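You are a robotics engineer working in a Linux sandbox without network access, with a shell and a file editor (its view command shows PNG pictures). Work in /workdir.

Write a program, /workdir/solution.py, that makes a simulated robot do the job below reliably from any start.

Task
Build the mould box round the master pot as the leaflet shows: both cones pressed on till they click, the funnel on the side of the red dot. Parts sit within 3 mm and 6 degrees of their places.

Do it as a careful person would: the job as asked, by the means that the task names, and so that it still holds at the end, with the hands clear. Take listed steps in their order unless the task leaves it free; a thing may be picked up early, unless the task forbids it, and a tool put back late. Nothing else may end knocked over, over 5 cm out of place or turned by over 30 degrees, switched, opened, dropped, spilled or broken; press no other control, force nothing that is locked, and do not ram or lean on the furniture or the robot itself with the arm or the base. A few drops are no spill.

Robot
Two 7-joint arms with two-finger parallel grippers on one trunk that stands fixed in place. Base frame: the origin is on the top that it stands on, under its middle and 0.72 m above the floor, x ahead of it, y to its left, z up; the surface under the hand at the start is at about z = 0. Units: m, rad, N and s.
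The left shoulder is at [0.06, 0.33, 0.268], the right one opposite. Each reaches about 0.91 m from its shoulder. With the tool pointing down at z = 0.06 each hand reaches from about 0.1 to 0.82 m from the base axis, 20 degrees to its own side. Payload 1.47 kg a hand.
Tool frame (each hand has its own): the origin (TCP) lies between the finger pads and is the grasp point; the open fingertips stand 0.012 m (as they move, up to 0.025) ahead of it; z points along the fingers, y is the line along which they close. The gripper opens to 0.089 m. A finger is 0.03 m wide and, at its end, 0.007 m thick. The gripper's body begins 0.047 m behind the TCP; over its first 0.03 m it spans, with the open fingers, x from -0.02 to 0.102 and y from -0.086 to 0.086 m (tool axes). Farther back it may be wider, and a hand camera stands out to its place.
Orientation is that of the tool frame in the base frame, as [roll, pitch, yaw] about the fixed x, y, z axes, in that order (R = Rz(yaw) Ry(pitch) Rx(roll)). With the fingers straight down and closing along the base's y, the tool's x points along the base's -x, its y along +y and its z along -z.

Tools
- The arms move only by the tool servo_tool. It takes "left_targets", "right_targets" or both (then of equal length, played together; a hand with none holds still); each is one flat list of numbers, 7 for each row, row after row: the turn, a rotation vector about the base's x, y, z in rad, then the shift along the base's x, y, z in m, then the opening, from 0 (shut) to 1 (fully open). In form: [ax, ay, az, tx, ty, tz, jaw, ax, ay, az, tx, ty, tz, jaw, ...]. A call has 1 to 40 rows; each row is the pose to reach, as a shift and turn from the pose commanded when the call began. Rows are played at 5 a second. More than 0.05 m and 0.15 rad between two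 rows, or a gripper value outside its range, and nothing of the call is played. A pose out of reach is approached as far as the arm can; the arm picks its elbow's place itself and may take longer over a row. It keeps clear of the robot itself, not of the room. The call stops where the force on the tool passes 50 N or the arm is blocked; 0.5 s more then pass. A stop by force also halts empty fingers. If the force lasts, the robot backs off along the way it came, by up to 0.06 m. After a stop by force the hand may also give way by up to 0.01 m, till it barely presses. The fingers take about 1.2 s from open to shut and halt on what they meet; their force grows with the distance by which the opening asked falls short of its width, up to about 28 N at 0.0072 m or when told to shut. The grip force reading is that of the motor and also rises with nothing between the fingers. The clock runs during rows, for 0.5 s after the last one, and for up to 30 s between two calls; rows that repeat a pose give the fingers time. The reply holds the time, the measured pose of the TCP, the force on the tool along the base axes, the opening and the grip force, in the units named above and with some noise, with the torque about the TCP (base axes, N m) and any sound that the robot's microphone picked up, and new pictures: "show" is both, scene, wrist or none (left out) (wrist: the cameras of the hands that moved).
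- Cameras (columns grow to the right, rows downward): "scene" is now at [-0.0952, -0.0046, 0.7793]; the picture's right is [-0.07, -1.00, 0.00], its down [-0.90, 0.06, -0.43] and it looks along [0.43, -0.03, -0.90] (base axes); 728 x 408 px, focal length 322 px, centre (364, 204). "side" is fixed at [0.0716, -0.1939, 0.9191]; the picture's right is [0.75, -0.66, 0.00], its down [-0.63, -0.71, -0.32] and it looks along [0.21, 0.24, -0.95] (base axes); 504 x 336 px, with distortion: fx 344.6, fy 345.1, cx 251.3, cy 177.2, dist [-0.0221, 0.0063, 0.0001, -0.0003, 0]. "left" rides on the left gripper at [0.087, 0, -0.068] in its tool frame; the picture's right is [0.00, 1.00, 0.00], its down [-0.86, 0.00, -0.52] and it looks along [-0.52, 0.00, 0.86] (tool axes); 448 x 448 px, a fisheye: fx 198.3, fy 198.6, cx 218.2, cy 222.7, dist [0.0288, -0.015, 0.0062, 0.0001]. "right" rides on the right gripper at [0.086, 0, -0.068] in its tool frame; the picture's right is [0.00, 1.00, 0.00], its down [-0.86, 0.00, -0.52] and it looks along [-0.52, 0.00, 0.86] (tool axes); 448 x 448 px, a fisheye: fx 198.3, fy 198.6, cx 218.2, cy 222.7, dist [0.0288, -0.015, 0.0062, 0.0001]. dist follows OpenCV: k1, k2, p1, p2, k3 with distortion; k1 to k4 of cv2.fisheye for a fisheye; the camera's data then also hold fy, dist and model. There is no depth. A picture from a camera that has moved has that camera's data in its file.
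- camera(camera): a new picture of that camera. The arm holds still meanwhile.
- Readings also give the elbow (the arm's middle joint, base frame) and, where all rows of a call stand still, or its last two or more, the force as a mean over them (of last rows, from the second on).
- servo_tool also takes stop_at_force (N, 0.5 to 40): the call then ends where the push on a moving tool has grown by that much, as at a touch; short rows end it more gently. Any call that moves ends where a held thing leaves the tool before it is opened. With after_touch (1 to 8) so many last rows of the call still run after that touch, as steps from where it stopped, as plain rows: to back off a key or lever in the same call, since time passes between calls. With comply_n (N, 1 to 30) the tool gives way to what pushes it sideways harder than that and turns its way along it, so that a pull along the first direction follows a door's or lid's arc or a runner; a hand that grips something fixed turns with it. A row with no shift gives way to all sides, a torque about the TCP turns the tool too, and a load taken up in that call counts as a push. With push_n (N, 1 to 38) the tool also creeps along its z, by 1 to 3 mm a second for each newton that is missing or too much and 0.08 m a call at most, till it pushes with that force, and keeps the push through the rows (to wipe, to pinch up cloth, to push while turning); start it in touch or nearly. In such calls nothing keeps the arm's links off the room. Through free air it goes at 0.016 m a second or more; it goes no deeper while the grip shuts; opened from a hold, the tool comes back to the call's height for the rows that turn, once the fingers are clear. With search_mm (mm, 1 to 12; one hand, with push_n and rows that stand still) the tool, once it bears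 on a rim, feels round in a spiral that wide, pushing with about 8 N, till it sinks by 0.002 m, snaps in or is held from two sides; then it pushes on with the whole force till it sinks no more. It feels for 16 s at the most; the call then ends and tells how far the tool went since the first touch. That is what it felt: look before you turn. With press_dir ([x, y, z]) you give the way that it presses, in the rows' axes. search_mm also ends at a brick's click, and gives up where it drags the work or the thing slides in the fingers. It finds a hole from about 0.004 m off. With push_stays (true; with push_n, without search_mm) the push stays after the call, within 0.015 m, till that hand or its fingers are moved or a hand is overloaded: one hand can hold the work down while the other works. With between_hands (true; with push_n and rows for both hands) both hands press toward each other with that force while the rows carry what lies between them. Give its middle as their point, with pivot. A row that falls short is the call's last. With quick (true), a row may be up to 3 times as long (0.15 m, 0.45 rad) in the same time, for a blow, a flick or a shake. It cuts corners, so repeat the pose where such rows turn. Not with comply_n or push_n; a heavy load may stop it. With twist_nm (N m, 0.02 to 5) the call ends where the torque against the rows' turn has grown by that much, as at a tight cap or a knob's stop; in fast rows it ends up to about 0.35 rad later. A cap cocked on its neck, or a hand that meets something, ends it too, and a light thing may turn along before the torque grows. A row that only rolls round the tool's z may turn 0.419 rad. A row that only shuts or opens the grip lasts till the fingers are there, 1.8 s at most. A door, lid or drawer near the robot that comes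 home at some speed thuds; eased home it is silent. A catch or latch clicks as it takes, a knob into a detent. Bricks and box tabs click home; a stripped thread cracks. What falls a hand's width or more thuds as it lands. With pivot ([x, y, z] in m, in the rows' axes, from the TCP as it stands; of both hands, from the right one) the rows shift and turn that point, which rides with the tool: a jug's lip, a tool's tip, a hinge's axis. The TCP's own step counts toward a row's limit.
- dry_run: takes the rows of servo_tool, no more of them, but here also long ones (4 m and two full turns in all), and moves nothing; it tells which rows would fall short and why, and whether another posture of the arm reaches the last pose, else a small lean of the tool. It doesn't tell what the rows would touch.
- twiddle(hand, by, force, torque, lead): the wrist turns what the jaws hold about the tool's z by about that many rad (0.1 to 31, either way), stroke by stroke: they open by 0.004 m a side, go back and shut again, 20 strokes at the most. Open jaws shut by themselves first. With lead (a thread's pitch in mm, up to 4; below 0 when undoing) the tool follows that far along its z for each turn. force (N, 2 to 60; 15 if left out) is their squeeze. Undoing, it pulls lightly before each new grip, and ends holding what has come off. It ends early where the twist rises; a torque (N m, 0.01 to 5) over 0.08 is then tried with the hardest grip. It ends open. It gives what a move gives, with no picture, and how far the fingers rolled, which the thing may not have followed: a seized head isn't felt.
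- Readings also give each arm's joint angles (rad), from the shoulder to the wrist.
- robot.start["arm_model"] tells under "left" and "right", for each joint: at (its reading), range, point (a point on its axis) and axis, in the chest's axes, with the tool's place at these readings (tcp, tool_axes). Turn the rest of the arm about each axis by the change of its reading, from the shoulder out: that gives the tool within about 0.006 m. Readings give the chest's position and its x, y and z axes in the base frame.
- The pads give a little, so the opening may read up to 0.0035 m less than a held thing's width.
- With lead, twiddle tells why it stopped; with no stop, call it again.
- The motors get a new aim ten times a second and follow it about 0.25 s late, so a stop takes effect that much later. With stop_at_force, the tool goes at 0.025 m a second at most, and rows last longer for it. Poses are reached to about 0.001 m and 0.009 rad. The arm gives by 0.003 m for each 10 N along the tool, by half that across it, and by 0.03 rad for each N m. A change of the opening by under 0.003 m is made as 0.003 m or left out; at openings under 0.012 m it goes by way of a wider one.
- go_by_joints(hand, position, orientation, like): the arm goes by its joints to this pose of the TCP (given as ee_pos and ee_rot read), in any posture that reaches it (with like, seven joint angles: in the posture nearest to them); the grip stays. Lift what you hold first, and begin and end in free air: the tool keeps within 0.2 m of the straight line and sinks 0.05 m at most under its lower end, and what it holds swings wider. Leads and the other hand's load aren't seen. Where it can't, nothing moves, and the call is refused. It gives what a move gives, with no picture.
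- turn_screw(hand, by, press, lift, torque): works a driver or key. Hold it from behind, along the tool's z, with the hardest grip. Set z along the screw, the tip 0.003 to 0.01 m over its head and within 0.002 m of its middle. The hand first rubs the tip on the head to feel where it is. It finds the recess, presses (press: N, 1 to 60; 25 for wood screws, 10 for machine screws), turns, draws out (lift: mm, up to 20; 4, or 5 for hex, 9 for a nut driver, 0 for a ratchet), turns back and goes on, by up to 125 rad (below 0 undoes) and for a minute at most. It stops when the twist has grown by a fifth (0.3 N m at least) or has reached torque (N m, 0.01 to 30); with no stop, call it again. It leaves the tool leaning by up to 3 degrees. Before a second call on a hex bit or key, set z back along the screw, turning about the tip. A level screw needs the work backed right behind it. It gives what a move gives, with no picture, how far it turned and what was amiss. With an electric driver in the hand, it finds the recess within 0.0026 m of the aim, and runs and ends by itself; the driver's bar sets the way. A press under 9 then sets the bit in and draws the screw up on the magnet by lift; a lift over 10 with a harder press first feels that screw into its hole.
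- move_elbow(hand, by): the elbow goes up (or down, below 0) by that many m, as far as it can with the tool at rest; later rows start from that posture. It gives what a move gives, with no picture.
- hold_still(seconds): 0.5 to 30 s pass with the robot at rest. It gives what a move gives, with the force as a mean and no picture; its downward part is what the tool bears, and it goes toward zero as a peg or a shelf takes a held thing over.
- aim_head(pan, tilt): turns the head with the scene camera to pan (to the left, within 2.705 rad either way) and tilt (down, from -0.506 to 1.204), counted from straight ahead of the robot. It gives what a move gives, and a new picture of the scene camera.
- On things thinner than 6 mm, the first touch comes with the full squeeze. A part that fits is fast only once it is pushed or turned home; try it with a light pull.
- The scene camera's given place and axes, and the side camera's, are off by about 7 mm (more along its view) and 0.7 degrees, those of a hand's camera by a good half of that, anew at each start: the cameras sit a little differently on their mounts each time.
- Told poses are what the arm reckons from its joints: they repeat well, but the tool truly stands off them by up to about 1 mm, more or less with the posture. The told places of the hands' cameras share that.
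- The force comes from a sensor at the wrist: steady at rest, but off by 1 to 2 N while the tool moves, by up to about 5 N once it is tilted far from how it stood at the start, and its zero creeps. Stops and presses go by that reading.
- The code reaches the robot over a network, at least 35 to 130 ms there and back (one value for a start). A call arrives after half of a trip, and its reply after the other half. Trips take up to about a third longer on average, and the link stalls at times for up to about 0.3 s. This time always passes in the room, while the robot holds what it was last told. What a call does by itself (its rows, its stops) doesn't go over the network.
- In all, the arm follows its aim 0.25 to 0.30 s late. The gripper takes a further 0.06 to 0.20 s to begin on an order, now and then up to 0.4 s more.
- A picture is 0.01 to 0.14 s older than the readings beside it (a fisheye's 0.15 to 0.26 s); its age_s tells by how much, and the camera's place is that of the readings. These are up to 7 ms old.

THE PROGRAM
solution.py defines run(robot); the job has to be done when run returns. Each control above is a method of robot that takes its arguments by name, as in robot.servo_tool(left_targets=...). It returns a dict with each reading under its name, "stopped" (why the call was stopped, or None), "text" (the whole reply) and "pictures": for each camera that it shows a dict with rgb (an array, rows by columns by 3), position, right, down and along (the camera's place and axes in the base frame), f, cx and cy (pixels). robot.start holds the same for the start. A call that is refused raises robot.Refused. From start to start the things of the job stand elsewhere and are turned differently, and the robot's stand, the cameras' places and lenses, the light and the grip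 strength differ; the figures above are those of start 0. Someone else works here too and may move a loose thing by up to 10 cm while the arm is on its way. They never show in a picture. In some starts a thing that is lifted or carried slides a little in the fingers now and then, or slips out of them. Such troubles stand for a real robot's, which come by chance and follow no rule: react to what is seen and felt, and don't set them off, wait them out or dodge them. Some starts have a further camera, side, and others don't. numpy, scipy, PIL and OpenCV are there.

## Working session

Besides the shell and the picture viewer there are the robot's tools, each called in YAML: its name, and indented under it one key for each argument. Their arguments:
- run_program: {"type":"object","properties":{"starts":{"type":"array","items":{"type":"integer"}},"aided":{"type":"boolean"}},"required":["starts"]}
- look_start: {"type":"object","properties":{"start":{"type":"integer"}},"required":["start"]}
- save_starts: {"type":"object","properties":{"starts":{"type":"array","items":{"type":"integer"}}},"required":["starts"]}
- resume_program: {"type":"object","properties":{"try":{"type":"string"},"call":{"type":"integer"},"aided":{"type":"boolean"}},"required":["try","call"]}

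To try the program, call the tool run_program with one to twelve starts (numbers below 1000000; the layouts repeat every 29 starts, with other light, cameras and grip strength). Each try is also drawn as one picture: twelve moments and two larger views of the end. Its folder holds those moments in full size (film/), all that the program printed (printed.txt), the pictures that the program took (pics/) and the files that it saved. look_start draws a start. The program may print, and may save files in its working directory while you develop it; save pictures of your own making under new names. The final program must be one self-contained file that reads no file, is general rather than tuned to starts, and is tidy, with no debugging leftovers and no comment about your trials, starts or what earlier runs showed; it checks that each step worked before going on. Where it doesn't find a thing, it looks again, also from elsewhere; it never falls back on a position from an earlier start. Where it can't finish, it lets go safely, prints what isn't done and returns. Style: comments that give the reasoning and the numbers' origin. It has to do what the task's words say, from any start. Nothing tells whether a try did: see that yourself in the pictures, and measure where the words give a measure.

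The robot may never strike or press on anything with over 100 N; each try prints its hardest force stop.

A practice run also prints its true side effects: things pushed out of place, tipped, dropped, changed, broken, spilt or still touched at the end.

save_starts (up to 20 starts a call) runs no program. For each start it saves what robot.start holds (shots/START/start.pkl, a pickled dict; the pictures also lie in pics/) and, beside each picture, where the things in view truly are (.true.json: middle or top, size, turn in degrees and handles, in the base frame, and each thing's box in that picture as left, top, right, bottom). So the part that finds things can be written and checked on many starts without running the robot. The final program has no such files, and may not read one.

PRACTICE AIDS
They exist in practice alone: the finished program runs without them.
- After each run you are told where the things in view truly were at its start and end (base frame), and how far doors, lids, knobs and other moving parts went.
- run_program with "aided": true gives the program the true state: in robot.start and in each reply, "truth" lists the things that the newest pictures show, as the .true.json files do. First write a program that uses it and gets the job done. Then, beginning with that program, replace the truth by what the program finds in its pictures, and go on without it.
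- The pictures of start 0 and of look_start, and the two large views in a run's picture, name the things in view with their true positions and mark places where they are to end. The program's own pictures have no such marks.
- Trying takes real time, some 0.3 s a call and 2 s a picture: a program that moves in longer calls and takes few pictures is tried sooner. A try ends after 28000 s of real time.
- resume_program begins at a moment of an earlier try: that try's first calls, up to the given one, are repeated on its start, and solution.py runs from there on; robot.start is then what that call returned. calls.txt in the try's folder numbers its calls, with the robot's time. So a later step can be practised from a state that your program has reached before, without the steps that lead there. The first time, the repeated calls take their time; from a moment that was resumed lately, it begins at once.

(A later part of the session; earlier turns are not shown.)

```bash
cd /workdir && sed -n 1,420p src/e_job.py
```

```text
# --------------------------------------------------------------------------- the job

GROOVE_FLOOR = 4 * MM
BRIDGE_SEAT = 72 * MM       # groove floor + the short walls' notches (76) - the bridge's feet (8)

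# A step of the leaflet: the part, its poses in the plate's frame (any one will do), and the
# height above them at which it would first touch if it missed its seat.
Step = namedtuple("Step", "name shape seats entry")


def either_way(pose):
    return [pose, pose @ spot(yaw=np.pi)]


STEPS = [Step("the first cone", CONE, all_round(PEGS[0]), 8 * MM),
         Step("the second cone", CONE, all_round(PEGS[1]), 8 * MM),
         Step("the pot", POT, all_round(spot(z=PLATE_TOP)), 11 * MM),
         Step("the first long wall", LONG_WALL, either_way(spot(0, 44 * MM, GROOVE_FLOOR)), 12 * MM),
         Step("the second long wall", LONG_WALL, either_way(spot(0, -44 * MM, GROOVE_FLOOR)), 12 * MM),
         Step("the first short wall", SHORT_WALL, either_way(spot(53 * MM, 0, GROOVE_FLOOR, np.pi / 2)), 84 * MM),
         Step("the second short wall", SHORT_WALL, either_way(spot(-53 * MM, 0, GROOVE_FLOOR, np.pi / 2)), 84 * MM),
         Step("the bridge", BRIDGE, [spot(z=BRIDGE_SEAT)], 16 * MM),
         Step("the weight pin", PIN, all_round(spot(z=PLATE_TOP + POT.high[2])), 32 * MM),
         Step("the funnel", FUNNEL, all_round(spot(36 * MM, 0, BRIDGE_SEAT + 12 * MM)), 12 * MM)]
PLATE_DOUBT = [0.001] * 3 + [0.003, 0.003, 0.006]       # how far off the arm may place it
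MOVES_A_STEP = 12       # looking again, moving aside and trying anew all count

# Where a part that has caught on an edge is tried next, in mm along and across the pads.  Along
# them a part can slide or turn, and the camera sees that least well.
PECKS = np.array([(0, 0), (1.5, 0), (-1.5, 0), (0, 1.2), (0, -1.2), (3, 0), (-3, 0), (0, 2.4), (0, -2.4)]) * MM
SEATED = 4 * MM         # a part that has come this near to its depth is in; a cone clicks from here


class Misfit(Trouble):
    """The load is not held as it should be, or does not enter its seat."""


def is_at(shape, pose, seat):
    """Within the task's 3 mm and 5 of its 6 degrees.  A part that has missed its seat is much farther off.

    A wall is judged at both ends of its foot: alone in its groove it can lean by 3 degrees,
    till the walls across it hold it upright.
    """
    points = shape.box[0] * (1, 0, 0) if shape in WALLS else shape.middle
    turn = norm(pose[:3, 2] - seat[:3, 2]) if shape.spun else apart(pose, seat)[1]
    return norm(carry(pose, points) - carry(seat, points)).max() < 3 * MM and turn < 5 * DEG


def fit_seated(views, shape, seat, others):
    """The fit of a part that should be in its seat.  A wall may lean either way, about its foot."""
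    def fit(lean, doubt):
        return Fit(views, lambda x: [(shape, seat @ frame(x[:3], x[3:] + (lean, 0, 0)))],
                   [0.001, 0.001, 0.001, doubt, 0.01, 0.01], [4, 3, 2], others)

    if shape in WALLS:
        return max((fit(lean * DEG, 0.04) for lean in (0, 2.5, -2.5)), key=lambda found: found.merit)
    return fit_free(views, shape, seat, 0.001, 0.01, [4, 3, 2], others)


class Builder(Hands):
    """The steps of the leaflet."""

    def overviews(self):
        """Pictures of the whole table: from the head as it is, from the head aimed anew, from the hands."""
        yield View(self.link.picture("scene"))
        for pan in (0.0, 0.4):
            yield View(self.link.call("aim_head", pan=pan, tilt=1.1)["pictures"]["scene"])
        for arm in self.arms:
            self.go_to_best([arm], [tool_pose((0.26, 0.1 * arm.side, 0.34), 0)], 0, FULL_OPENING)
            yield arm.look()

    def prepare(self):
        """Map the table and calibrate the hands' cameras."""
        bench = self.bench
        for arm in self.arms:
            # Nothing is known yet, so the hand first comes up and in toward its shoulder.
            drawn_in = arm.shoulder + 0.35 * level(arm.polar(arm.pose)[1]) + UP * 0.09
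            risen = raised(arm.pose, drawn_in[2] - arm.pose[2, 3])
            arm.follow(line(arm.pose, risen) + line(risen, shifted(risen, drawn_in - risen[:3, 3])))
            arm.go_plainly(arm.park)
        for overview in self.overviews():
            plate = find_plate(overview)
            rack = None if plate is None else find_rack(overview, plate)
            if rack is not None:
                bench.plate, bench.rack, bench.leaflet = plate, rack, find_leaflet(overview, plate)
                if bench.leaflet is not None:
                    break
        if bench.rack is None:
            raise Trouble("the plate and the rack of walls were not found")
        trace("scene", show(bench.plate), show(bench.rack), show(bench.leaflet))  #DBG
        bench.loose = [Loose(shape, bench.rack @ slot, SURE) for shape, slot in RACK_SLOTS]
        views, plates = zip(*(self.calibrate(arm) for arm in self.arms))
        views, plate = sum(views, []), between(*plates, 0.5)
        # The overview is off by up to 2 cm; the plate, now measured, tells by how much.
        shift = frame(plate[:3, 3] - bench.plate[:3, 3])
        overview.pose, bench.plate, bench.rack = shift @ overview.pose, plate, shift @ bench.rack
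        if bench.leaflet is not None:
            bench.leaflet = shift @ bench.leaflet
        self.measure_rack(views)
        for view in (overview, *views):
            bench.survey(view)
        trace_view(self, view)  #DBG

    def calibrate(self, arm):
        """Find the camera's true mount from three sides of the plate; returns the views and the plate."""
        for height in (0.19, 0.22):
            views = self.look_round([arm], self.bench.plate[:3, 3], height)
            guess = next((plate for plate in map(find_plate, views) if plate is not None), self.bench.plate)
            fit = Fit(views, lambda x: [(PLATE, guess @ spot(x[0], x[1], 0, x[2]))],
                      [0.02, 0.02, 0.1, 0.005, 0.005, 0.008, 0.008, 0.008, 0.008], [14, 10, 6, 4, 3, 2, 2],
                      [(BOSS, guess)], lambda x: HAND_CAMERA @ frame(x[3:6], x[6:]))
            trace(f"calibrated {arm.name} {len(views)}", show(fit.pose), np.round(fit.x * 1000, 1), f"{fit.merit:.2f}")  #DBG
            if len(views) > 1 and fit.merit > GOOD_FIT:
                arm.mount = fit.lens(fit.x)
                return views, fit.pose
        raise Trouble(f"the {arm.name} hand's camera does not make out the plate")

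    def measure_rack(self, views):
        bench = self.bench

        def rack(x):
            return bench.rack @ spot(x[0], x[1], 0, x[2])

        fit = Fit(views, lambda x: [(shape, rack(x) @ slot) for shape, slot in RACK_SLOTS],
                  [0.01, 0.01, 0.05], [10, 7, 4, 3, 2], [(RACK, bench.rack)])
        bench.rack = rack(fit.x)
        bench.loose = [Loose(shape, bench.rack @ slot, SURE) for shape, slot in RACK_SLOTS]
        trace("rack", show(bench.rack), f"{fit.merit:.2f}")  #DBG

    def measure_load(self, arm, view):
        """The fit of the held part.  One picture can't tell a slide up or down from a shift sideways
        well, so a slide is only believed where it is too large for an error of the grasp."""
        shape, tool = arm.load.shape, arm.pose
        guess, axes = tool @ arm.load.held, tool[:3, :3]
        middle = carry(guess, shape.middle)

        def layout(x):
            return [(shape, shifted(turned(guess, axes @ x[3:6], middle), axes @ x[:3] - UP * x[6]))]

        # A wall is seen edge on, which hardly shows a turn between the pads: none is assumed.
        depth, pitch = (0.0002, 0.01) if shape.spun else (0.0015, 0.002 if shape in WALLS else 0.03)
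        fit = Fit([view], layout, [0.0005, 0.001, depth / 4, 0.004, pitch, 0.01, 0.008], [14, 9, 6, 4, 3])
        if 3 * MM < abs(fit.x[6]) < 25 * MM and fit.merit > POOR_FIT:
            trace_fit("SLID", fit)  #DBG
            arm.load = arm.load._replace(held=inverse(tool) @ fit.pose)
            return fit
        return Fit([view], layout, [0.003, 0.001, depth, 0.004, pitch, 0.01, 1e-6], [8, 6, 4, 3])

    def sight(self, arm, goal):
        """One picture of the load and the box: the tool pose that puts the load at a goal."""
        bench, view = self.bench, arm.look()
        load = self.measure_load(arm, view)
        trace_fit("held", load)  #DBG
        if load.merit < (POOR_FIT if arm.load.shape.spun else FAIR_FIT):
            raise Misfit("it has shifted in the fingers")
        # The long walls may lean till a short one braces them; till then they only count as cover.
        parts = bench.on_plate()
        braced = any(shape is SHORT_WALL for shape, _ in parts)
        box = [(PLATE, np.eye(4)), *(part for part in parts if braced and not part[0].spun)]
        others = [(shape, bench.plate @ seat) for shape, seat in parts if shape.spun or not braced]
        plate = Fit([view], lambda x: [(part, bench.plate @ frame(x[:3], x[3:]) @ seat) for part, seat in box],
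                    PLATE_DOUBT, [4, 3, 2], [*others, (arm.load.shape, load.pose)])
        trace_fit("plate", plate)  #DBG
        return plate.pose @ inverse(bench.plate) @ goal @ inverse(load.pose) @ arm.pose

    def lower(self, arm, aim, entry):
        """Feel the way down to a tool pose, from just above the first touch."""
        # The arm stops 0.3 s late, so at the usual pace a touch peaks near the 20 N at which the
        # pads slip.  That would turn a slender part, so those creep past the rim of their hole.
        if arm.load.shape in (PIN, FUNNEL) and arm.feel(raised(aim, entry - 4 * MM), 5, 0.5 * MM):
            return
        for force in (3, 10):       # a wall's groove is tight and may need the firmer push
            if arm.pose[2, 3] > aim[2, 3] + SEATED:
                arm.feel(raised(aim, -6 * MM), force)
                trace(f"DEPTH {NAMES[arm.load.shape]} {force} N {np.round((arm.pose - aim)[:3, 3] * 1000, 1)}")  #DBG

    def insert(self, arm, goals, entry, pecks=PECKS):
        """Let the load down into a seat, trying round about where it catches; returns the seat."""
        goal = self.bring(arm, goals, entry + 16 * MM)
        arm.feel(raised(self.sight(arm, goal), entry + 4 * MM), 3, 5 * MM)
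        for along, across in pecks:
            tool = self.sight(arm, goal)
            aim = shifted(tool, along * np.cross(tool[:3, 1], UP) + across * tool[:3, 1])
            arm.settle(raised(aim, entry + 3 * MM))
            self.lower(arm, aim, entry)
            height = arm.pose[2, 3] - aim[2, 3]
            if height <= SEATED:
                return goal
            trace(f"CAUGHT {NAMES[arm.load.shape]} {np.round((arm.pose - tool)[:3, 3] * 1000, 1)}")  #DBG
            arm.move(raised(arm.pose, max(entry - height, 0) + 4 * MM), 0.01)
            if height > entry + 5 * MM:
                raise Misfit("it hangs lower than it seems to")
        raise Misfit("it would not go in")

    def regrip(self, arm, planned):
        """Stand a wall on the table and loosen the fingers: it settles level, at a known height."""
        arm.feel(backed(arm.pose, 0.03), 15, 5 * MM)
        shape, _, width = arm.load
        goal = self.bring(arm, self.free_spot(shape, np.eye(4)), 0.03)
        arm.feel(raised(goal @ inverse(planned), -2 * MM), 8)
        trace("regrip", np.round((arm.pose - goal @ inverse(planned))[:3, 3] * 1000, 1))  #DBG
        thing, arm.load = Loose(shape, arm.pose @ planned), None
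        self.bench.loose.append(thing)
        arm.grip(width + 4 * MM)
        thing.pose[2, 3] = 0
        tool = thing.pose @ inverse(planned)
        self.close_on(arm, thing, Grasp(0, tool, width, width + SPARE), raised(tool, MM))
        arm.move(backed(arm.pose, 0.03), 0.015)

    def build_in(self, arm, goals, entry):
        """Insert the load.  A wall that won't go in soon has most likely turned in the fingers."""
        planned = arm.load.held
        for _ in range(2 * (arm.load.shape in WALLS)):
            try:
                return self.insert(arm, goals, entry, PECKS[:5])
            except Misfit:
                trace("TROUBLE misfit", __import__("sys").exc_info()[1])  #DBG
                self.regrip(arm, planned)
        return self.insert(arm, goals, entry)

    def press_home(self, arm):
        """A cone clicks at 9 to 20 N; the arm gives by 0.3 mm for each of them."""
        for force in (15, 20, 28):
            if not self.link.clicked:
                arm.play(line(arm.pose, raised(arm.pose, -force * 0.5 * MM), 2 * MM), stop_at_force=force)
                trace("press", force, self.link.clicked, arm.reading("force"))  #DBG
        if not self.link.clicked:
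            raise Trouble("it did not click")

    def leave_in(self, arm, seat):
        """Let go of the load in its seat, and see that it has stayed there; returns it."""
        thing = self.let_go(arm, seat)
        views = [arm.look()]
        if thing.shape in WALLS:        # seen edge on, a wall with one end up on the rim looks seated
            with contextlib.suppress(Trouble):
                aside = [shifted(arm.pose, side * 0.06 * seat[:3, 1] + UP * more)
                         for more in (0, 0.03) for side in (1, -1)]
                views.append(self.go_to_best([arm], aside, 0, arm.opening)[0].look())
        fit = fit_seated(views, thing.shape, seat, self.bench.things(without=thing))
        trace_fit("seated", fit)  #DBG
        trace("   foot", np.round((carry(inverse(seat) @ fit.pose, thing.shape.box[0] * (1, 0, 0)) - thing.shape.box[0] * (1, 0, 0)).ravel() * 1000, 1), len(views))  #DBG
        if fit.merit < FAIR_FIT or not is_at(thing.shape, fit.pose, seat):
            raise Trouble("it is not seen in its place")
        thing.grade = SURE
        return thing

    def fetch(self, thing, goals):
        """The arm that holds a thing ready for a goal, or None if it had to be put elsewhere first."""
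        shape, lean = thing.shape, lean_of(thing.pose) / DEG
        if shape is CONE and lies(thing.pose):
            # The gripper can't get level so near the plate.  Set down on the boss and leaning
            # by about 20 degrees, the cone rights itself.
            top = self.bench.plate @ spot(z=BOSS_TOP)
            goals = [top @ resting(CONE, lean, heading) for heading in HEADINGS for lean in (16, 20, 24)]
            arm = self.take(thing, goals)
            if arm:
                return self.put_down(arm, goals)
        else:
            arm = self.take(thing, goals)
            if arm:
                return arm
        usual = shape is CONE or shape not in WALLS and min(abs(lean - rest) for rest in RESTS[shape]) < 25
        giver = None if usual else self.take(thing, [], anyhow=True)
        if giver:
            taker = self.hand_over(giver, goals)
            # Which end of the bridge has the funnel's hole only shows well from above.
            return self.put_down(taker, self.free_spot(shape, np.eye(4))) if shape is BRIDGE else taker
        if not self.move_aside(thing):
            thing.grade = GLIMPSED
            self.clear_round(thing)
        return None

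    def clear_round(self, thing):
        """Move away the nearest of the kit's parts that may keep the fingers from a thing."""
        def gap(other):
            return norm(other.centre - thing.centre) - other.shape.radius - thing.shape.radius

        others = [other for other in self.bench.loose
                  if other is not thing and other.shape not in (HOLDER, *WALLS) and gap(other) < 0.06]
        if not others or not self.move_aside(self.examine(min(others, key=gap), [])):
            raise Trouble("no way to take it was found")

    def advance(self, number):
        """Do the next thing that a step needs, as things are now."""
        bench, step = self.bench, STEPS[number]
        goals = [bench.plate @ seat for seat in step.seats]

        def is_home():
            return (any(is_at(step.shape, thing.pose, goal) for goal in goals)
                    and (step.shape is not CONE or self.link.clicked))

        self.handled = None
        thing = self.examine(self.locate(step.shape), goals[:2])
        if not is_home() and any(later > number and shape is not step.shape for later, (shape, _) in bench.built.items()):
            raise Trouble("it is out of place under later parts")
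        arm = None if is_home() else self.fetch(thing, goals)
        if arm:
            seat = self.build_in(arm, goals, step.entry)
            if step.shape is CONE:
                self.press_home(arm)
            thing = self.leave_in(arm, seat)
        if thing in bench.loose and thing.grade == SURE and is_home():
            bench.loose.remove(thing)
            bench.built[number] = step.shape, step.seats[0]
            bench.tumbled.discard(step.shape)
            self.link.clicked = False

    def recover(self):
        """Empty the hands, lift them clear, and look at what has happened."""
        bench = self.bench
        if self.handled:
            bench.tumbled.add(self.handled)
        for arm in sorted(self.arms, key=lambda arm: bool(arm.load)):
            load, arm.load = arm.load, None
            if load and arm.opening > 3 * MM:
                arm.load = load._replace(width=arm.opening)
                self.set_aside(arm)
            elif load:
                below = arm.pose[:3, 3] * (1, 1, 0)
                bench.loose.append(Loose(load.shape, shifted(resting(load.shape, RESTS[load.shape][0], 0), below)))
                arm.feel(backed(arm.pose, max(0.02, 0.16 - arm.pose[2, 3])), 8, 5 * MM)
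                self.look(arm)
            elif not arm.is_near(arm.park):
                arm.feel(backed(arm.pose, np.clip(0.14 - arm.pose[2, 3], 0, HOVER)), 8, 5 * MM)
                self.look(arm)

    def set_aside(self, arm):
        """Put the load away: a wall into the rack, anything else on the table."""
        shape, held, _ = arm.load
        arm.feel(backed(arm.pose, 0.04), 15, 5 * MM)
        slots = [pose for slot in self.bench.free_slots(shape) for pose in either_way(slot)]
        if slots:
            with contextlib.suppress(Trouble):
                self.leave_in(arm, self.insert(arm, slots, 12 * MM))
        if arm.load:
            self.put_down(arm, self.free_spot(shape, arm.pose @ held))

    @property
    def missing(self):
        return [number for number in range(len(STEPS)) if number not in self.bench.built]

    def complete(self, number):
        """Work at a step till its part is seen in its seat, or an earlier one is found out of its own."""
        step, problem = STEPS[number], "its part did not stay in its seat"
        trace("=====", step.name)  #DBG
        self.failed, self.mirages = [], []
        for _ in range(MOVES_A_STEP):
            try:
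                if any(arm.load for arm in self.arms):
                    self.recover()
                self.advance(number)
            except MISHAPS as trouble:
                problem = trouble
                trace("TROUBLE", trouble if isinstance(trouble, Trouble) else __import__("traceback").format_exc())  #DBG
                with contextlib.suppress(*MISHAPS):
                    self.recover()
                    if isinstance(trouble, Misfit):     # the fault may lie with what it should go into
                        self.review()
            if self.missing[:1] != [number]:
                checkpoint(self, f"built{number + 1}")  #DBG
                return
        raise Trouble(f"{step.name}: {problem}")

    def review(self):
        """See the box from three sides; any part that has left its seat counts as loose again."""
        bench = self.bench
        views = self.look_round(self.arms, bench.plate[:3, 3], 0.23)
        things = [(PLATE, np.eye(4)), *bench.built.values()]
        plate = Fit(views, lambda x: [(part, bench.plate @ frame(x[:3], x[3:]) @ seat) for part, seat in things],
                    PLATE_DOUBT, [4, 3, 2]).pose
        for number, (shape, seat) in list(bench.built.items()):
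            if views and shape not in (CONE, POT):      # these get boxed in, and are hardly seen
                others = [(other, plate @ place) for other, place in things if place is not seat]
                fit = fit_seated(views, shape, plate @ seat, others)
                trace_fit("final", fit)  #DBG
                if fit.merit < POOR_FIT or not is_at(shape, fit.pose, plate @ seat):
                    trace("TROUBLE review:", STEPS[number].name)  #DBG
                    del bench.built[number]
                    bench.loose.append(Loose(shape, fit.pose))
                    bench.tumbled.add(shape)

    def catch_up(self):
        """Do the first step that is missing, till none is; it may take going back a few times."""
        for _ in range(len(STEPS) + 6):
            if self.missing:
                self.complete(self.missing[0])

    def withdraw(self):
        """Leave the hands empty and out of the way, whatever has happened."""
        for arm in sorted(self.arms, key=lambda arm: bool(arm.load)):
            with contextlib.suppress(*MISHAPS):
                if arm.load:
                    self.recover()
            with contextlib.suppress(*MISHAPS):
                if arm.load:        # at worst it is set down on whatever lies below
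                    arm.feel(raised(arm.pose, -arm.pose[2, 3]), 2, 5 * MM)
                    self.let_go(arm, arm.pose @ arm.load.held)
            with contextlib.suppress(*MISHAPS):
                self.park(arm)


def run(robot):
    builder = Builder(robot)
    try:
        builder.prepare()
        checkpoint(builder, "prepared")  #DBG
        builder.catch_up()
        builder.review()
        builder.catch_up()
    except MISHAPS as trouble:
        print(f"Stopped at {trouble}.")
    finally:
        builder.withdraw()
    missing = [STEPS[number].name for number in builder.missing]
    print(f"Not in place: {', '.join(missing)}." if missing else "The mould box is built.")
```

```bash
cd /workdir && cat src/a_geometry.py
```

```text
"""Build the mould box round the master pot, in the leaflet's order.

    cones -> pot -> long walls -> short walls -> bridge -> weight pin -> funnel

The scene camera gives a rough map.  Everything precise comes from the hand cameras:
the known outlines of the parts are fitted to the edges in their pictures.  Just before
a part is put in, the held part and its seat are measured in one and the same picture,
so errors of the arm and of the camera's mount cancel.  The last millimetres are felt.

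Poses are 4 x 4 matrices.  Lengths are in metres, except outlines, which are given in
millimetres.  The parts' measures were taken from calibrated pictures of the kit.
"""
import contextlib
import itertools
from collections import namedtuple

import cv2
import numpy as np
from scipy.ndimage import gaussian_filter1d
from scipy.spatial import cKDTree
from scipy.spatial.transform import Rotation

MM = 1e-3
DEG = np.pi / 180
UP = np.array([0.0, 0.0, 1.0])
FINGERS_DOWN = np.diag([1.0, -1, -1, 1])


# --------------------------------------------------------------------------- poses

def frame(shift=(0, 0, 0), turn=(0, 0, 0)):
    """A pose from a shift and a rotation vector."""
    pose = np.eye(4)
    pose[:3, :3] = cv2.Rodrigues(np.array(turn, float))[0]
    pose[:3, 3] = shift
    return pose


def spot(x=0.0, y=0.0, z=0.0, yaw=0.0):
    return frame((x, y, z), (0, 0, yaw))


def inverse(pose):
    return np.linalg.inv(pose)


def carry(pose, points):
    return points @ pose[:3, :3].T + pose[:3, 3]


def shifted(pose, shift):
    return frame(shift) @ pose


def raised(pose, height):
    return shifted(pose, UP * height)


def backed(tool, distance):
    """A tool pose drawn back as steeply upward as the plane between its pads allows."""
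    return shifted(tool, unit(UP - tool[2, 1] * tool[:3, 1]) * distance)


def turned(pose, turn, about):
    """The pose turned by a rotation vector (base axes) about a point."""
    return frame(about, turn) @ shifted(pose, -np.asarray(about))


def turn_between(start, end):
    return Rotation.from_matrix(end[:3, :3] @ start[:3, :3].T).as_rotvec()


def norm(vector):
    return np.linalg.norm(vector, axis=-1)


def unit(vector):
    return vector / (norm(vector)[..., None] + 1e-12)


def wrap(angle):
    return (angle + np.pi) % (2 * np.pi) - np.pi


def azimuth(vector):
    return np.arctan2(vector[1], vector[0])


def level(angle):
    return np.array([np.cos(angle), np.sin(angle), 0.0])


def lean_of(pose):
    """The angle between a part's own z axis and the vertical."""
    return np.arccos(np.clip(pose[2, 2], -1, 1))


def tool_pose(position, heading, tilt=0.0):
    """Fingers down and the camera toward `heading`; a positive tilt lifts the camera's side."""
    return spot(*position, heading) @ frame(turn=(0, -tilt, 0)) @ FINGERS_DOWN


def lean_turn(tool):
    """The rotation vector that has taken a tool's fingers away from straight down."""
    return unit(np.cross(tool[:3, 2], UP)) * np.arccos(np.clip(-tool[2, 2], -1, 1))


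def upright(tool):
    return turned(tool, -lean_turn(tool), tool[:3, 3])


def between(start, end, share):
    pose = frame(turn=turn_between(start, end) * share) @ start
    pose[:3, 3] = start[:3, 3] + (end[:3, 3] - start[:3, 3]) * share
    return pose


def apart(first, second):
    """The distance and the angle between two poses."""
    return np.array([norm(first[:3, 3] - second[:3, 3]), norm(turn_between(first, second))])


def box_span(origin, rays, low, high):
    """Where rays enter and leave an axis-aligned box (they miss it if enter > leave)."""
    rays = np.where(np.abs(rays) < 1e-9, 1e-9, rays)
    first, second = (low - origin) / rays, (high - origin) / rays
    return np.minimum(first, second).max(-1), np.maximum(first, second).min(-1)


# --------------------------------------------------------------------------- shapes

class Shape:
    """An anticlockwise outline in the x-z plane, either extruded along y or spun round z.

    The origin is the middle of the bottom.  `tint` names the colour channel in which
    the shape stands out; `marks` are further edges on its top, as (channel, points,
    tangents, outward directions).
    """

    def __init__(self, half_outline, tint, thickness=None, marks=()):
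        half = np.array(half_outline, float) * MM
        self.outline = np.vstack([half, half[::-1] * [-1, 1]])
        self.tint, self.marks, self.spun = tint, marks, thickness is None
        width = half[:, 0].max()
        self.depth = width if self.spun else thickness * MM / 2
        self.low = np.array([-width, -self.depth, half[:, 1].min()])
        self.high = np.array([width, self.depth, half[:, 1].max()])
        self.box = np.array([[self.low, self.high]])
        self.middle = (self.low + self.high) / 2
        self.radius = norm(self.high - self.middle)
        self.sides = np.roll(self.outline, -1, 0) - self.outline
        self.normals = unit(self.sides[:, ::-1] * [1, -1])
        self.ridges = self._spun_ridges(len(half)) if self.spun else self._extruded_ridges()
        self.skin = self._skin()

    def _spun_ridges(self, count):
        rows = []
        for i in range(count):
            radius, height = self.outline[i]
            for angle in np.linspace(0, 2 * np.pi, max(12, int(radius * 2400)), endpoint=False):
                out = level(angle)
                faces = [out * n[0] + UP * n[1] for n in (self.normals[i - 1], self.normals[i])]
                if self._convex(i):
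                    rows.append([out * radius + UP * height, np.cross(UP, out), *faces])
        return np.array(rows)

    def _extruded_ridges(self):
        rows, across = [], np.array([0.0, 1.0, 0.0])

        def lift(flat):
            return np.array([flat[0], 0.0, flat[1]])

        for i, corner in enumerate(self.outline):
            side, face = lift(self.sides[i]), lift(self.normals[i])
            for share in spread(norm(side), 5 * MM):
                for sign in (-1, 1):
                    point = lift(corner) + side * share + across * sign * self.depth
                    rows.append([point, unit(side), face, across * sign])
            if self._convex(i):
                # A wall's ends are only 6 mm wide but tell where it is lengthwise: sample densely.
                for share in spread(2 * self.depth, max(self.depth / 6, 1.2 * MM)):
                    point = lift(corner) + across * (2 * share - 1) * (self.depth - 0.8 * MM)
                    rows.append([point, across, lift(self.normals[i - 1]), face])
        return np.array(rows)

    def _convex(self, i):
        return self.sides[i - 1] @ self.normals[i] > 0

    def _skin(self):
        """Points on the surface, 5 mm apart (10 on large things): the shape as an obstacle."""
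        pitch = 5 * MM if self.radius < 0.125 else 10 * MM
        counts = np.ceil((self.high - self.low) / pitch).astype(int) + 1
        axes = [np.linspace(*span) for span in zip(self.low, self.high, counts)]
        grid = np.stack(np.meshgrid(*axes), -1).reshape(-1, 3)
        gap = self.distance(grid)
        return np.vstack([grid[(gap < 1e-6) & (gap > -0.8 * pitch)], self.ridges[:, 0]])

    def distance(self, points):
        """Signed distance of points (in the shape's frame) from its surface."""
        first = np.hypot(points[..., 0], points[..., 1]) if self.spun else points[..., 0]
        offset = np.stack([first, points[..., 2]], -1)[..., None, :] - self.outline
        share = np.clip((offset * self.sides).sum(-1) / (self.sides ** 2).sum(-1), 0, 1)
        gap = norm(offset - share[..., None] * self.sides).min(-1)
        rise = np.where(self.sides[:, 1] == 0, 1e-12, self.sides[:, 1])
        along = offset[..., 1] / rise
        passed = (offset[..., 1] > 0) != (offset[..., 1] > self.sides[:, 1])
        inside = (passed & (offset[..., 0] < along * self.sides[:, 0])).sum(-1) % 2 == 1
        gap = np.where(inside, -gap, gap)
        return gap if self.spun else np.maximum(gap, np.abs(points[..., 1]) - self.depth)

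    def edges(self, eye):
        """The edges seen from `eye`, as a list like `marks`: the silhouette, then the marks."""
        point, tangent, first, second = self.ridges.transpose(1, 0, 2)
        facing = [((eye - point) * face).sum(1) > 0 for face in (first, second)]
        rim = list(np.stack([point, tangent, unit(first + second)], 1)[facing[0] != facing[1]])
        if self.spun:
            rim += self._flanks(eye)
        marks = [mark for mark in self.marks if eye[2] > mark[1][0, 2]]
        return [(self.tint, *np.array(rim).transpose(1, 0, 2)), *marks]

    def _flanks(self, eye):
        """The lines along which the sight grazes each cone-shaped section."""
        rows = []
        for i in range(len(self.outline) // 2 - 1):
            (radius, height), side, face = self.outline[i], self.sides[i], self.normals[i]
            if face[0] < 0.05:
                continue
            cosine = (radius - face[1] * (eye[2] - height) / face[0]) / (norm(eye[:2]) + 1e-9)
            for sign in (-1, 1) if abs(cosine) < 1 else ():
                out = level(azimuth(eye) + sign * np.arccos(cosine))
                slope = out * side[0] + UP * side[1]
                for share in spread(norm(side), 2 * MM):
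                    rows.append([out * radius + UP * height + slope * share, unit(slope),
                                 out * face[0] + UP * face[1]])
        return rows

    def blocks(self, eye, points, beyond=False):
        """Which sight lines from the eye to the points (or on beyond them) meet the shape."""
        rays = points - eye
        enter, leave = box_span(eye, rays, self.low, self.high)
        enter = np.maximum(enter, 1.0 if beyond else 0.0)
        leave = leave if beyond else np.minimum(leave, 1.0)
        hit = enter < leave
        if hit.any():
            steps = np.linspace(enter[hit], leave[hit], 14, axis=1)[:, 1:-1, None]
            hit[hit] = (self.distance(eye + steps * rays[hit, None]) < 0).any(1)
        return hit


def spread(length, spacing):
    """Evenly spread shares of a length, clear of its ends."""
    count = max(1, int(round(length / spacing)))
    return (np.arange(count) + 0.5) / count


def disc_mark(tint, x, z, radius):
    out = np.array([level(a) for a in np.linspace(0, 2 * np.pi, 24, endpoint=False)])
    return tint, (np.array([x, 0, z]) + radius * out) * MM, np.cross(UP, out), out


def groove_marks():
    """The upper edges of the four grooves (6.5 mm wide) between their crossings."""
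    rows = []
    for along, across, offset, reach in (((1, 0, 0), (0, 1, 0), 44, 46), ((0, 1, 0), (1, 0, 0), 53, 37)):
        along, across = np.array(along, float), np.array(across, float)
        for side, edge in itertools.product((-1, 1), repeat=2):
            for step in [*np.linspace(-reach, reach, 14), -reach - 17, reach + 17]:
                point = along * step + across * (side * offset + edge * 3.25) + UP * 16
                rows.append([point * MM, along, across * edge])
    return ("dark", *np.array(rows).transpose(1, 0, 2))


# The plate's x axis points at the red dot, the bridge's at the funnel's hole.
PLATE = Shape([(95, 0), (95, 16)], "dark", 150, [groove_marks(), disc_mark("red", 77.5, 16, 11)])
BOSS = Shape([(22.5, 16), (21, 26)], None)
PEG = Shape([(2.5, 0), (2.5, 7.5)], None)
RACK = Shape([(85, 0), (85, 16)], "wood", 194)
HOLDER = Shape([(55, 0), (55, 19)], "wood", 30)
COLUMN = Shape([(50, 0), (50, 400)], None)      # the trunk, or an arm's pedestal
CONE = Shape([(7.9, 0), (6.7, 17.2), (5, 19), (2.4, 20)], "blue")
POT = Shape([(25.3, 0), (25.3, 32), (23.1, 39), (17.7, 44), (11.5, 45.5), (11.5, 48)], "green")
LONG_WALL = Shape([(68, 0), (70, 2), (70, 84), (58, 84), (56.5, 80), (56.5, 42), (49.5, 42), (49.5, 80),
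                   (48, 84)], "yellow", 6)
SHORT_WALL = Shape([(40.5, 0), (40.5, 42), (47.5, 42), (47.5, 0), (59, 0), (61, 2), (61, 84), (19, 84),
                    (18, 76)], "teal", 6)
BRIDGE = Shape([(57, 8), (57, 0), (64, 0), (64, 24)], "sage", 34,
               [disc_mark("dark", 0, 24, 4.4), disc_mark("dark", 36, 24, 7.3)])
PIN = Shape([(2, 0), (3.3, 1.5), (3.3, 40), (10, 40), (10, 59), (9, 60)], "brass")
FUNNEL = Shape([(5.3, 0), (6.4, 1.5), (6.4, 12), (9.3, 12), (20, 29.5), (20, 42)], "red")

WALLS = (LONG_WALL, SHORT_WALL)

PLATE_TOP = 16 * MM
RED_DOT = Shape([(11, 0), (11, 0.2)], "red"), spot(77.5 * MM, 0, PLATE_TOP)
BOSS_TOP = 26.5 * MM
PEGS = (spot(36 * MM, 27 * MM, PLATE_TOP), spot(-36 * MM, -27 * MM, PLATE_TOP))

# The walls stand 55 mm apart in the rack, 4 mm above the table, the long ones first.
RACK_SLOTS = [(shape, spot(0, y * MM, 4 * MM)) for shape, y in
              ((LONG_WALL, -82.5), (LONG_WALL, -27.5), (SHORT_WALL, 27.5), (SHORT_WALL, 82.5))]


# --------------------------------------------------------------------------- the gripper

FULL_OPENING = 0.0887
FINGER_WIDTH = 0.030
AMPLE = 0.02        # more clearance than this makes no difference


def tip_ahead(opening):
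    """How far the fingertips stand ahead of the TCP; the linkage swings them on an arc."""
    return np.interp(opening, [0, 0.013, 0.027, 0.04, 0.053, 0.071, 0.089],
                     [0.0243, 0.0247, 0.0246, 0.0236, 0.0219, 0.018, 0.012])


def gripper_boxes(opening):
    """The gripper as boxes (low corner, high corner) in the tool frame; the pads come first."""
    tip, pad = tip_ahead(opening) / MM, opening / 2 / MM
    boxes = []
    for (x, y, z) in (((-15, 15), (pad, pad + 7), (tip - 20, tip)),            # pad
                      ((-15, 15), (pad, pad + 12), (tip - 45, tip - 19)),      # finger
                      ((-15, 15), (pad, pad + 26), (-50, tip - 42)),           # its hinge
                      ((-8, 8), (pad + 5, min(pad + 48, 86)), (-85, tip - 58))):   # knuckle
        boxes += [(x, y, z), (x, (-y[1], -y[0]), z)]
    boxes += [((-23, 33), (-53, 53), (-85, -47)),       # body
              ((-38, 38), (-53, 53), (-160, -85)),
              ((-58, -35), (-20, 20), (-125, -85)),     # block on its back
              ((30, 108), (-23, 23), (-130, -47)),      # camera and bracket
              ((-48, 48), (-48, 48), (-290, -160))]     # wrist
    return np.array(boxes, float).transpose(0, 2, 1) * MM


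def clearances(pose, boxes, obstacles):
    """Each box's least distance from obstacle points (negative: inside), up to AMPLE."""
    points = carry(inverse(pose), obstacles)
    near = ((points > boxes[:, 0].min(0) - AMPLE) & (points < boxes[:, 1].max(0) + AMPLE)).all(1)
    return box_distances(boxes, points[near, None]).min(0, initial=AMPLE)


def box_distances(boxes, points):
    outside = np.maximum(boxes[:, 0] - points, points - boxes[:, 1])
    return norm(np.maximum(outside, 0)) + np.minimum(outside.max(-1), 0)


def lowest_points(pose, boxes, axis=UP):
    """The height of each box's lowest corner, or its like along another axis."""
    return axis @ pose[:3, 3] + (boxes * (axis @ pose[:3, :3])).min(1).sum(1)


def gap_between(first, second):
    """The least distance between two grippers, each given as (pose, opening), up to AMPLE."""
    shares = np.stack(np.meshgrid(*[np.linspace(0, 1, 5)] * 3), -1).reshape(-1, 1, 3)
    gaps = []
    for (pose, opening), (other, other_opening) in ((first, second), (second, first)):
        low, high = gripper_boxes(other_opening).transpose(1, 0, 2)
        points = carry(other, (low + shares * (high - low)).reshape(-1, 3))
        gaps.append(clearances(pose, gripper_boxes(opening), points).min())
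    return min(gaps)
```

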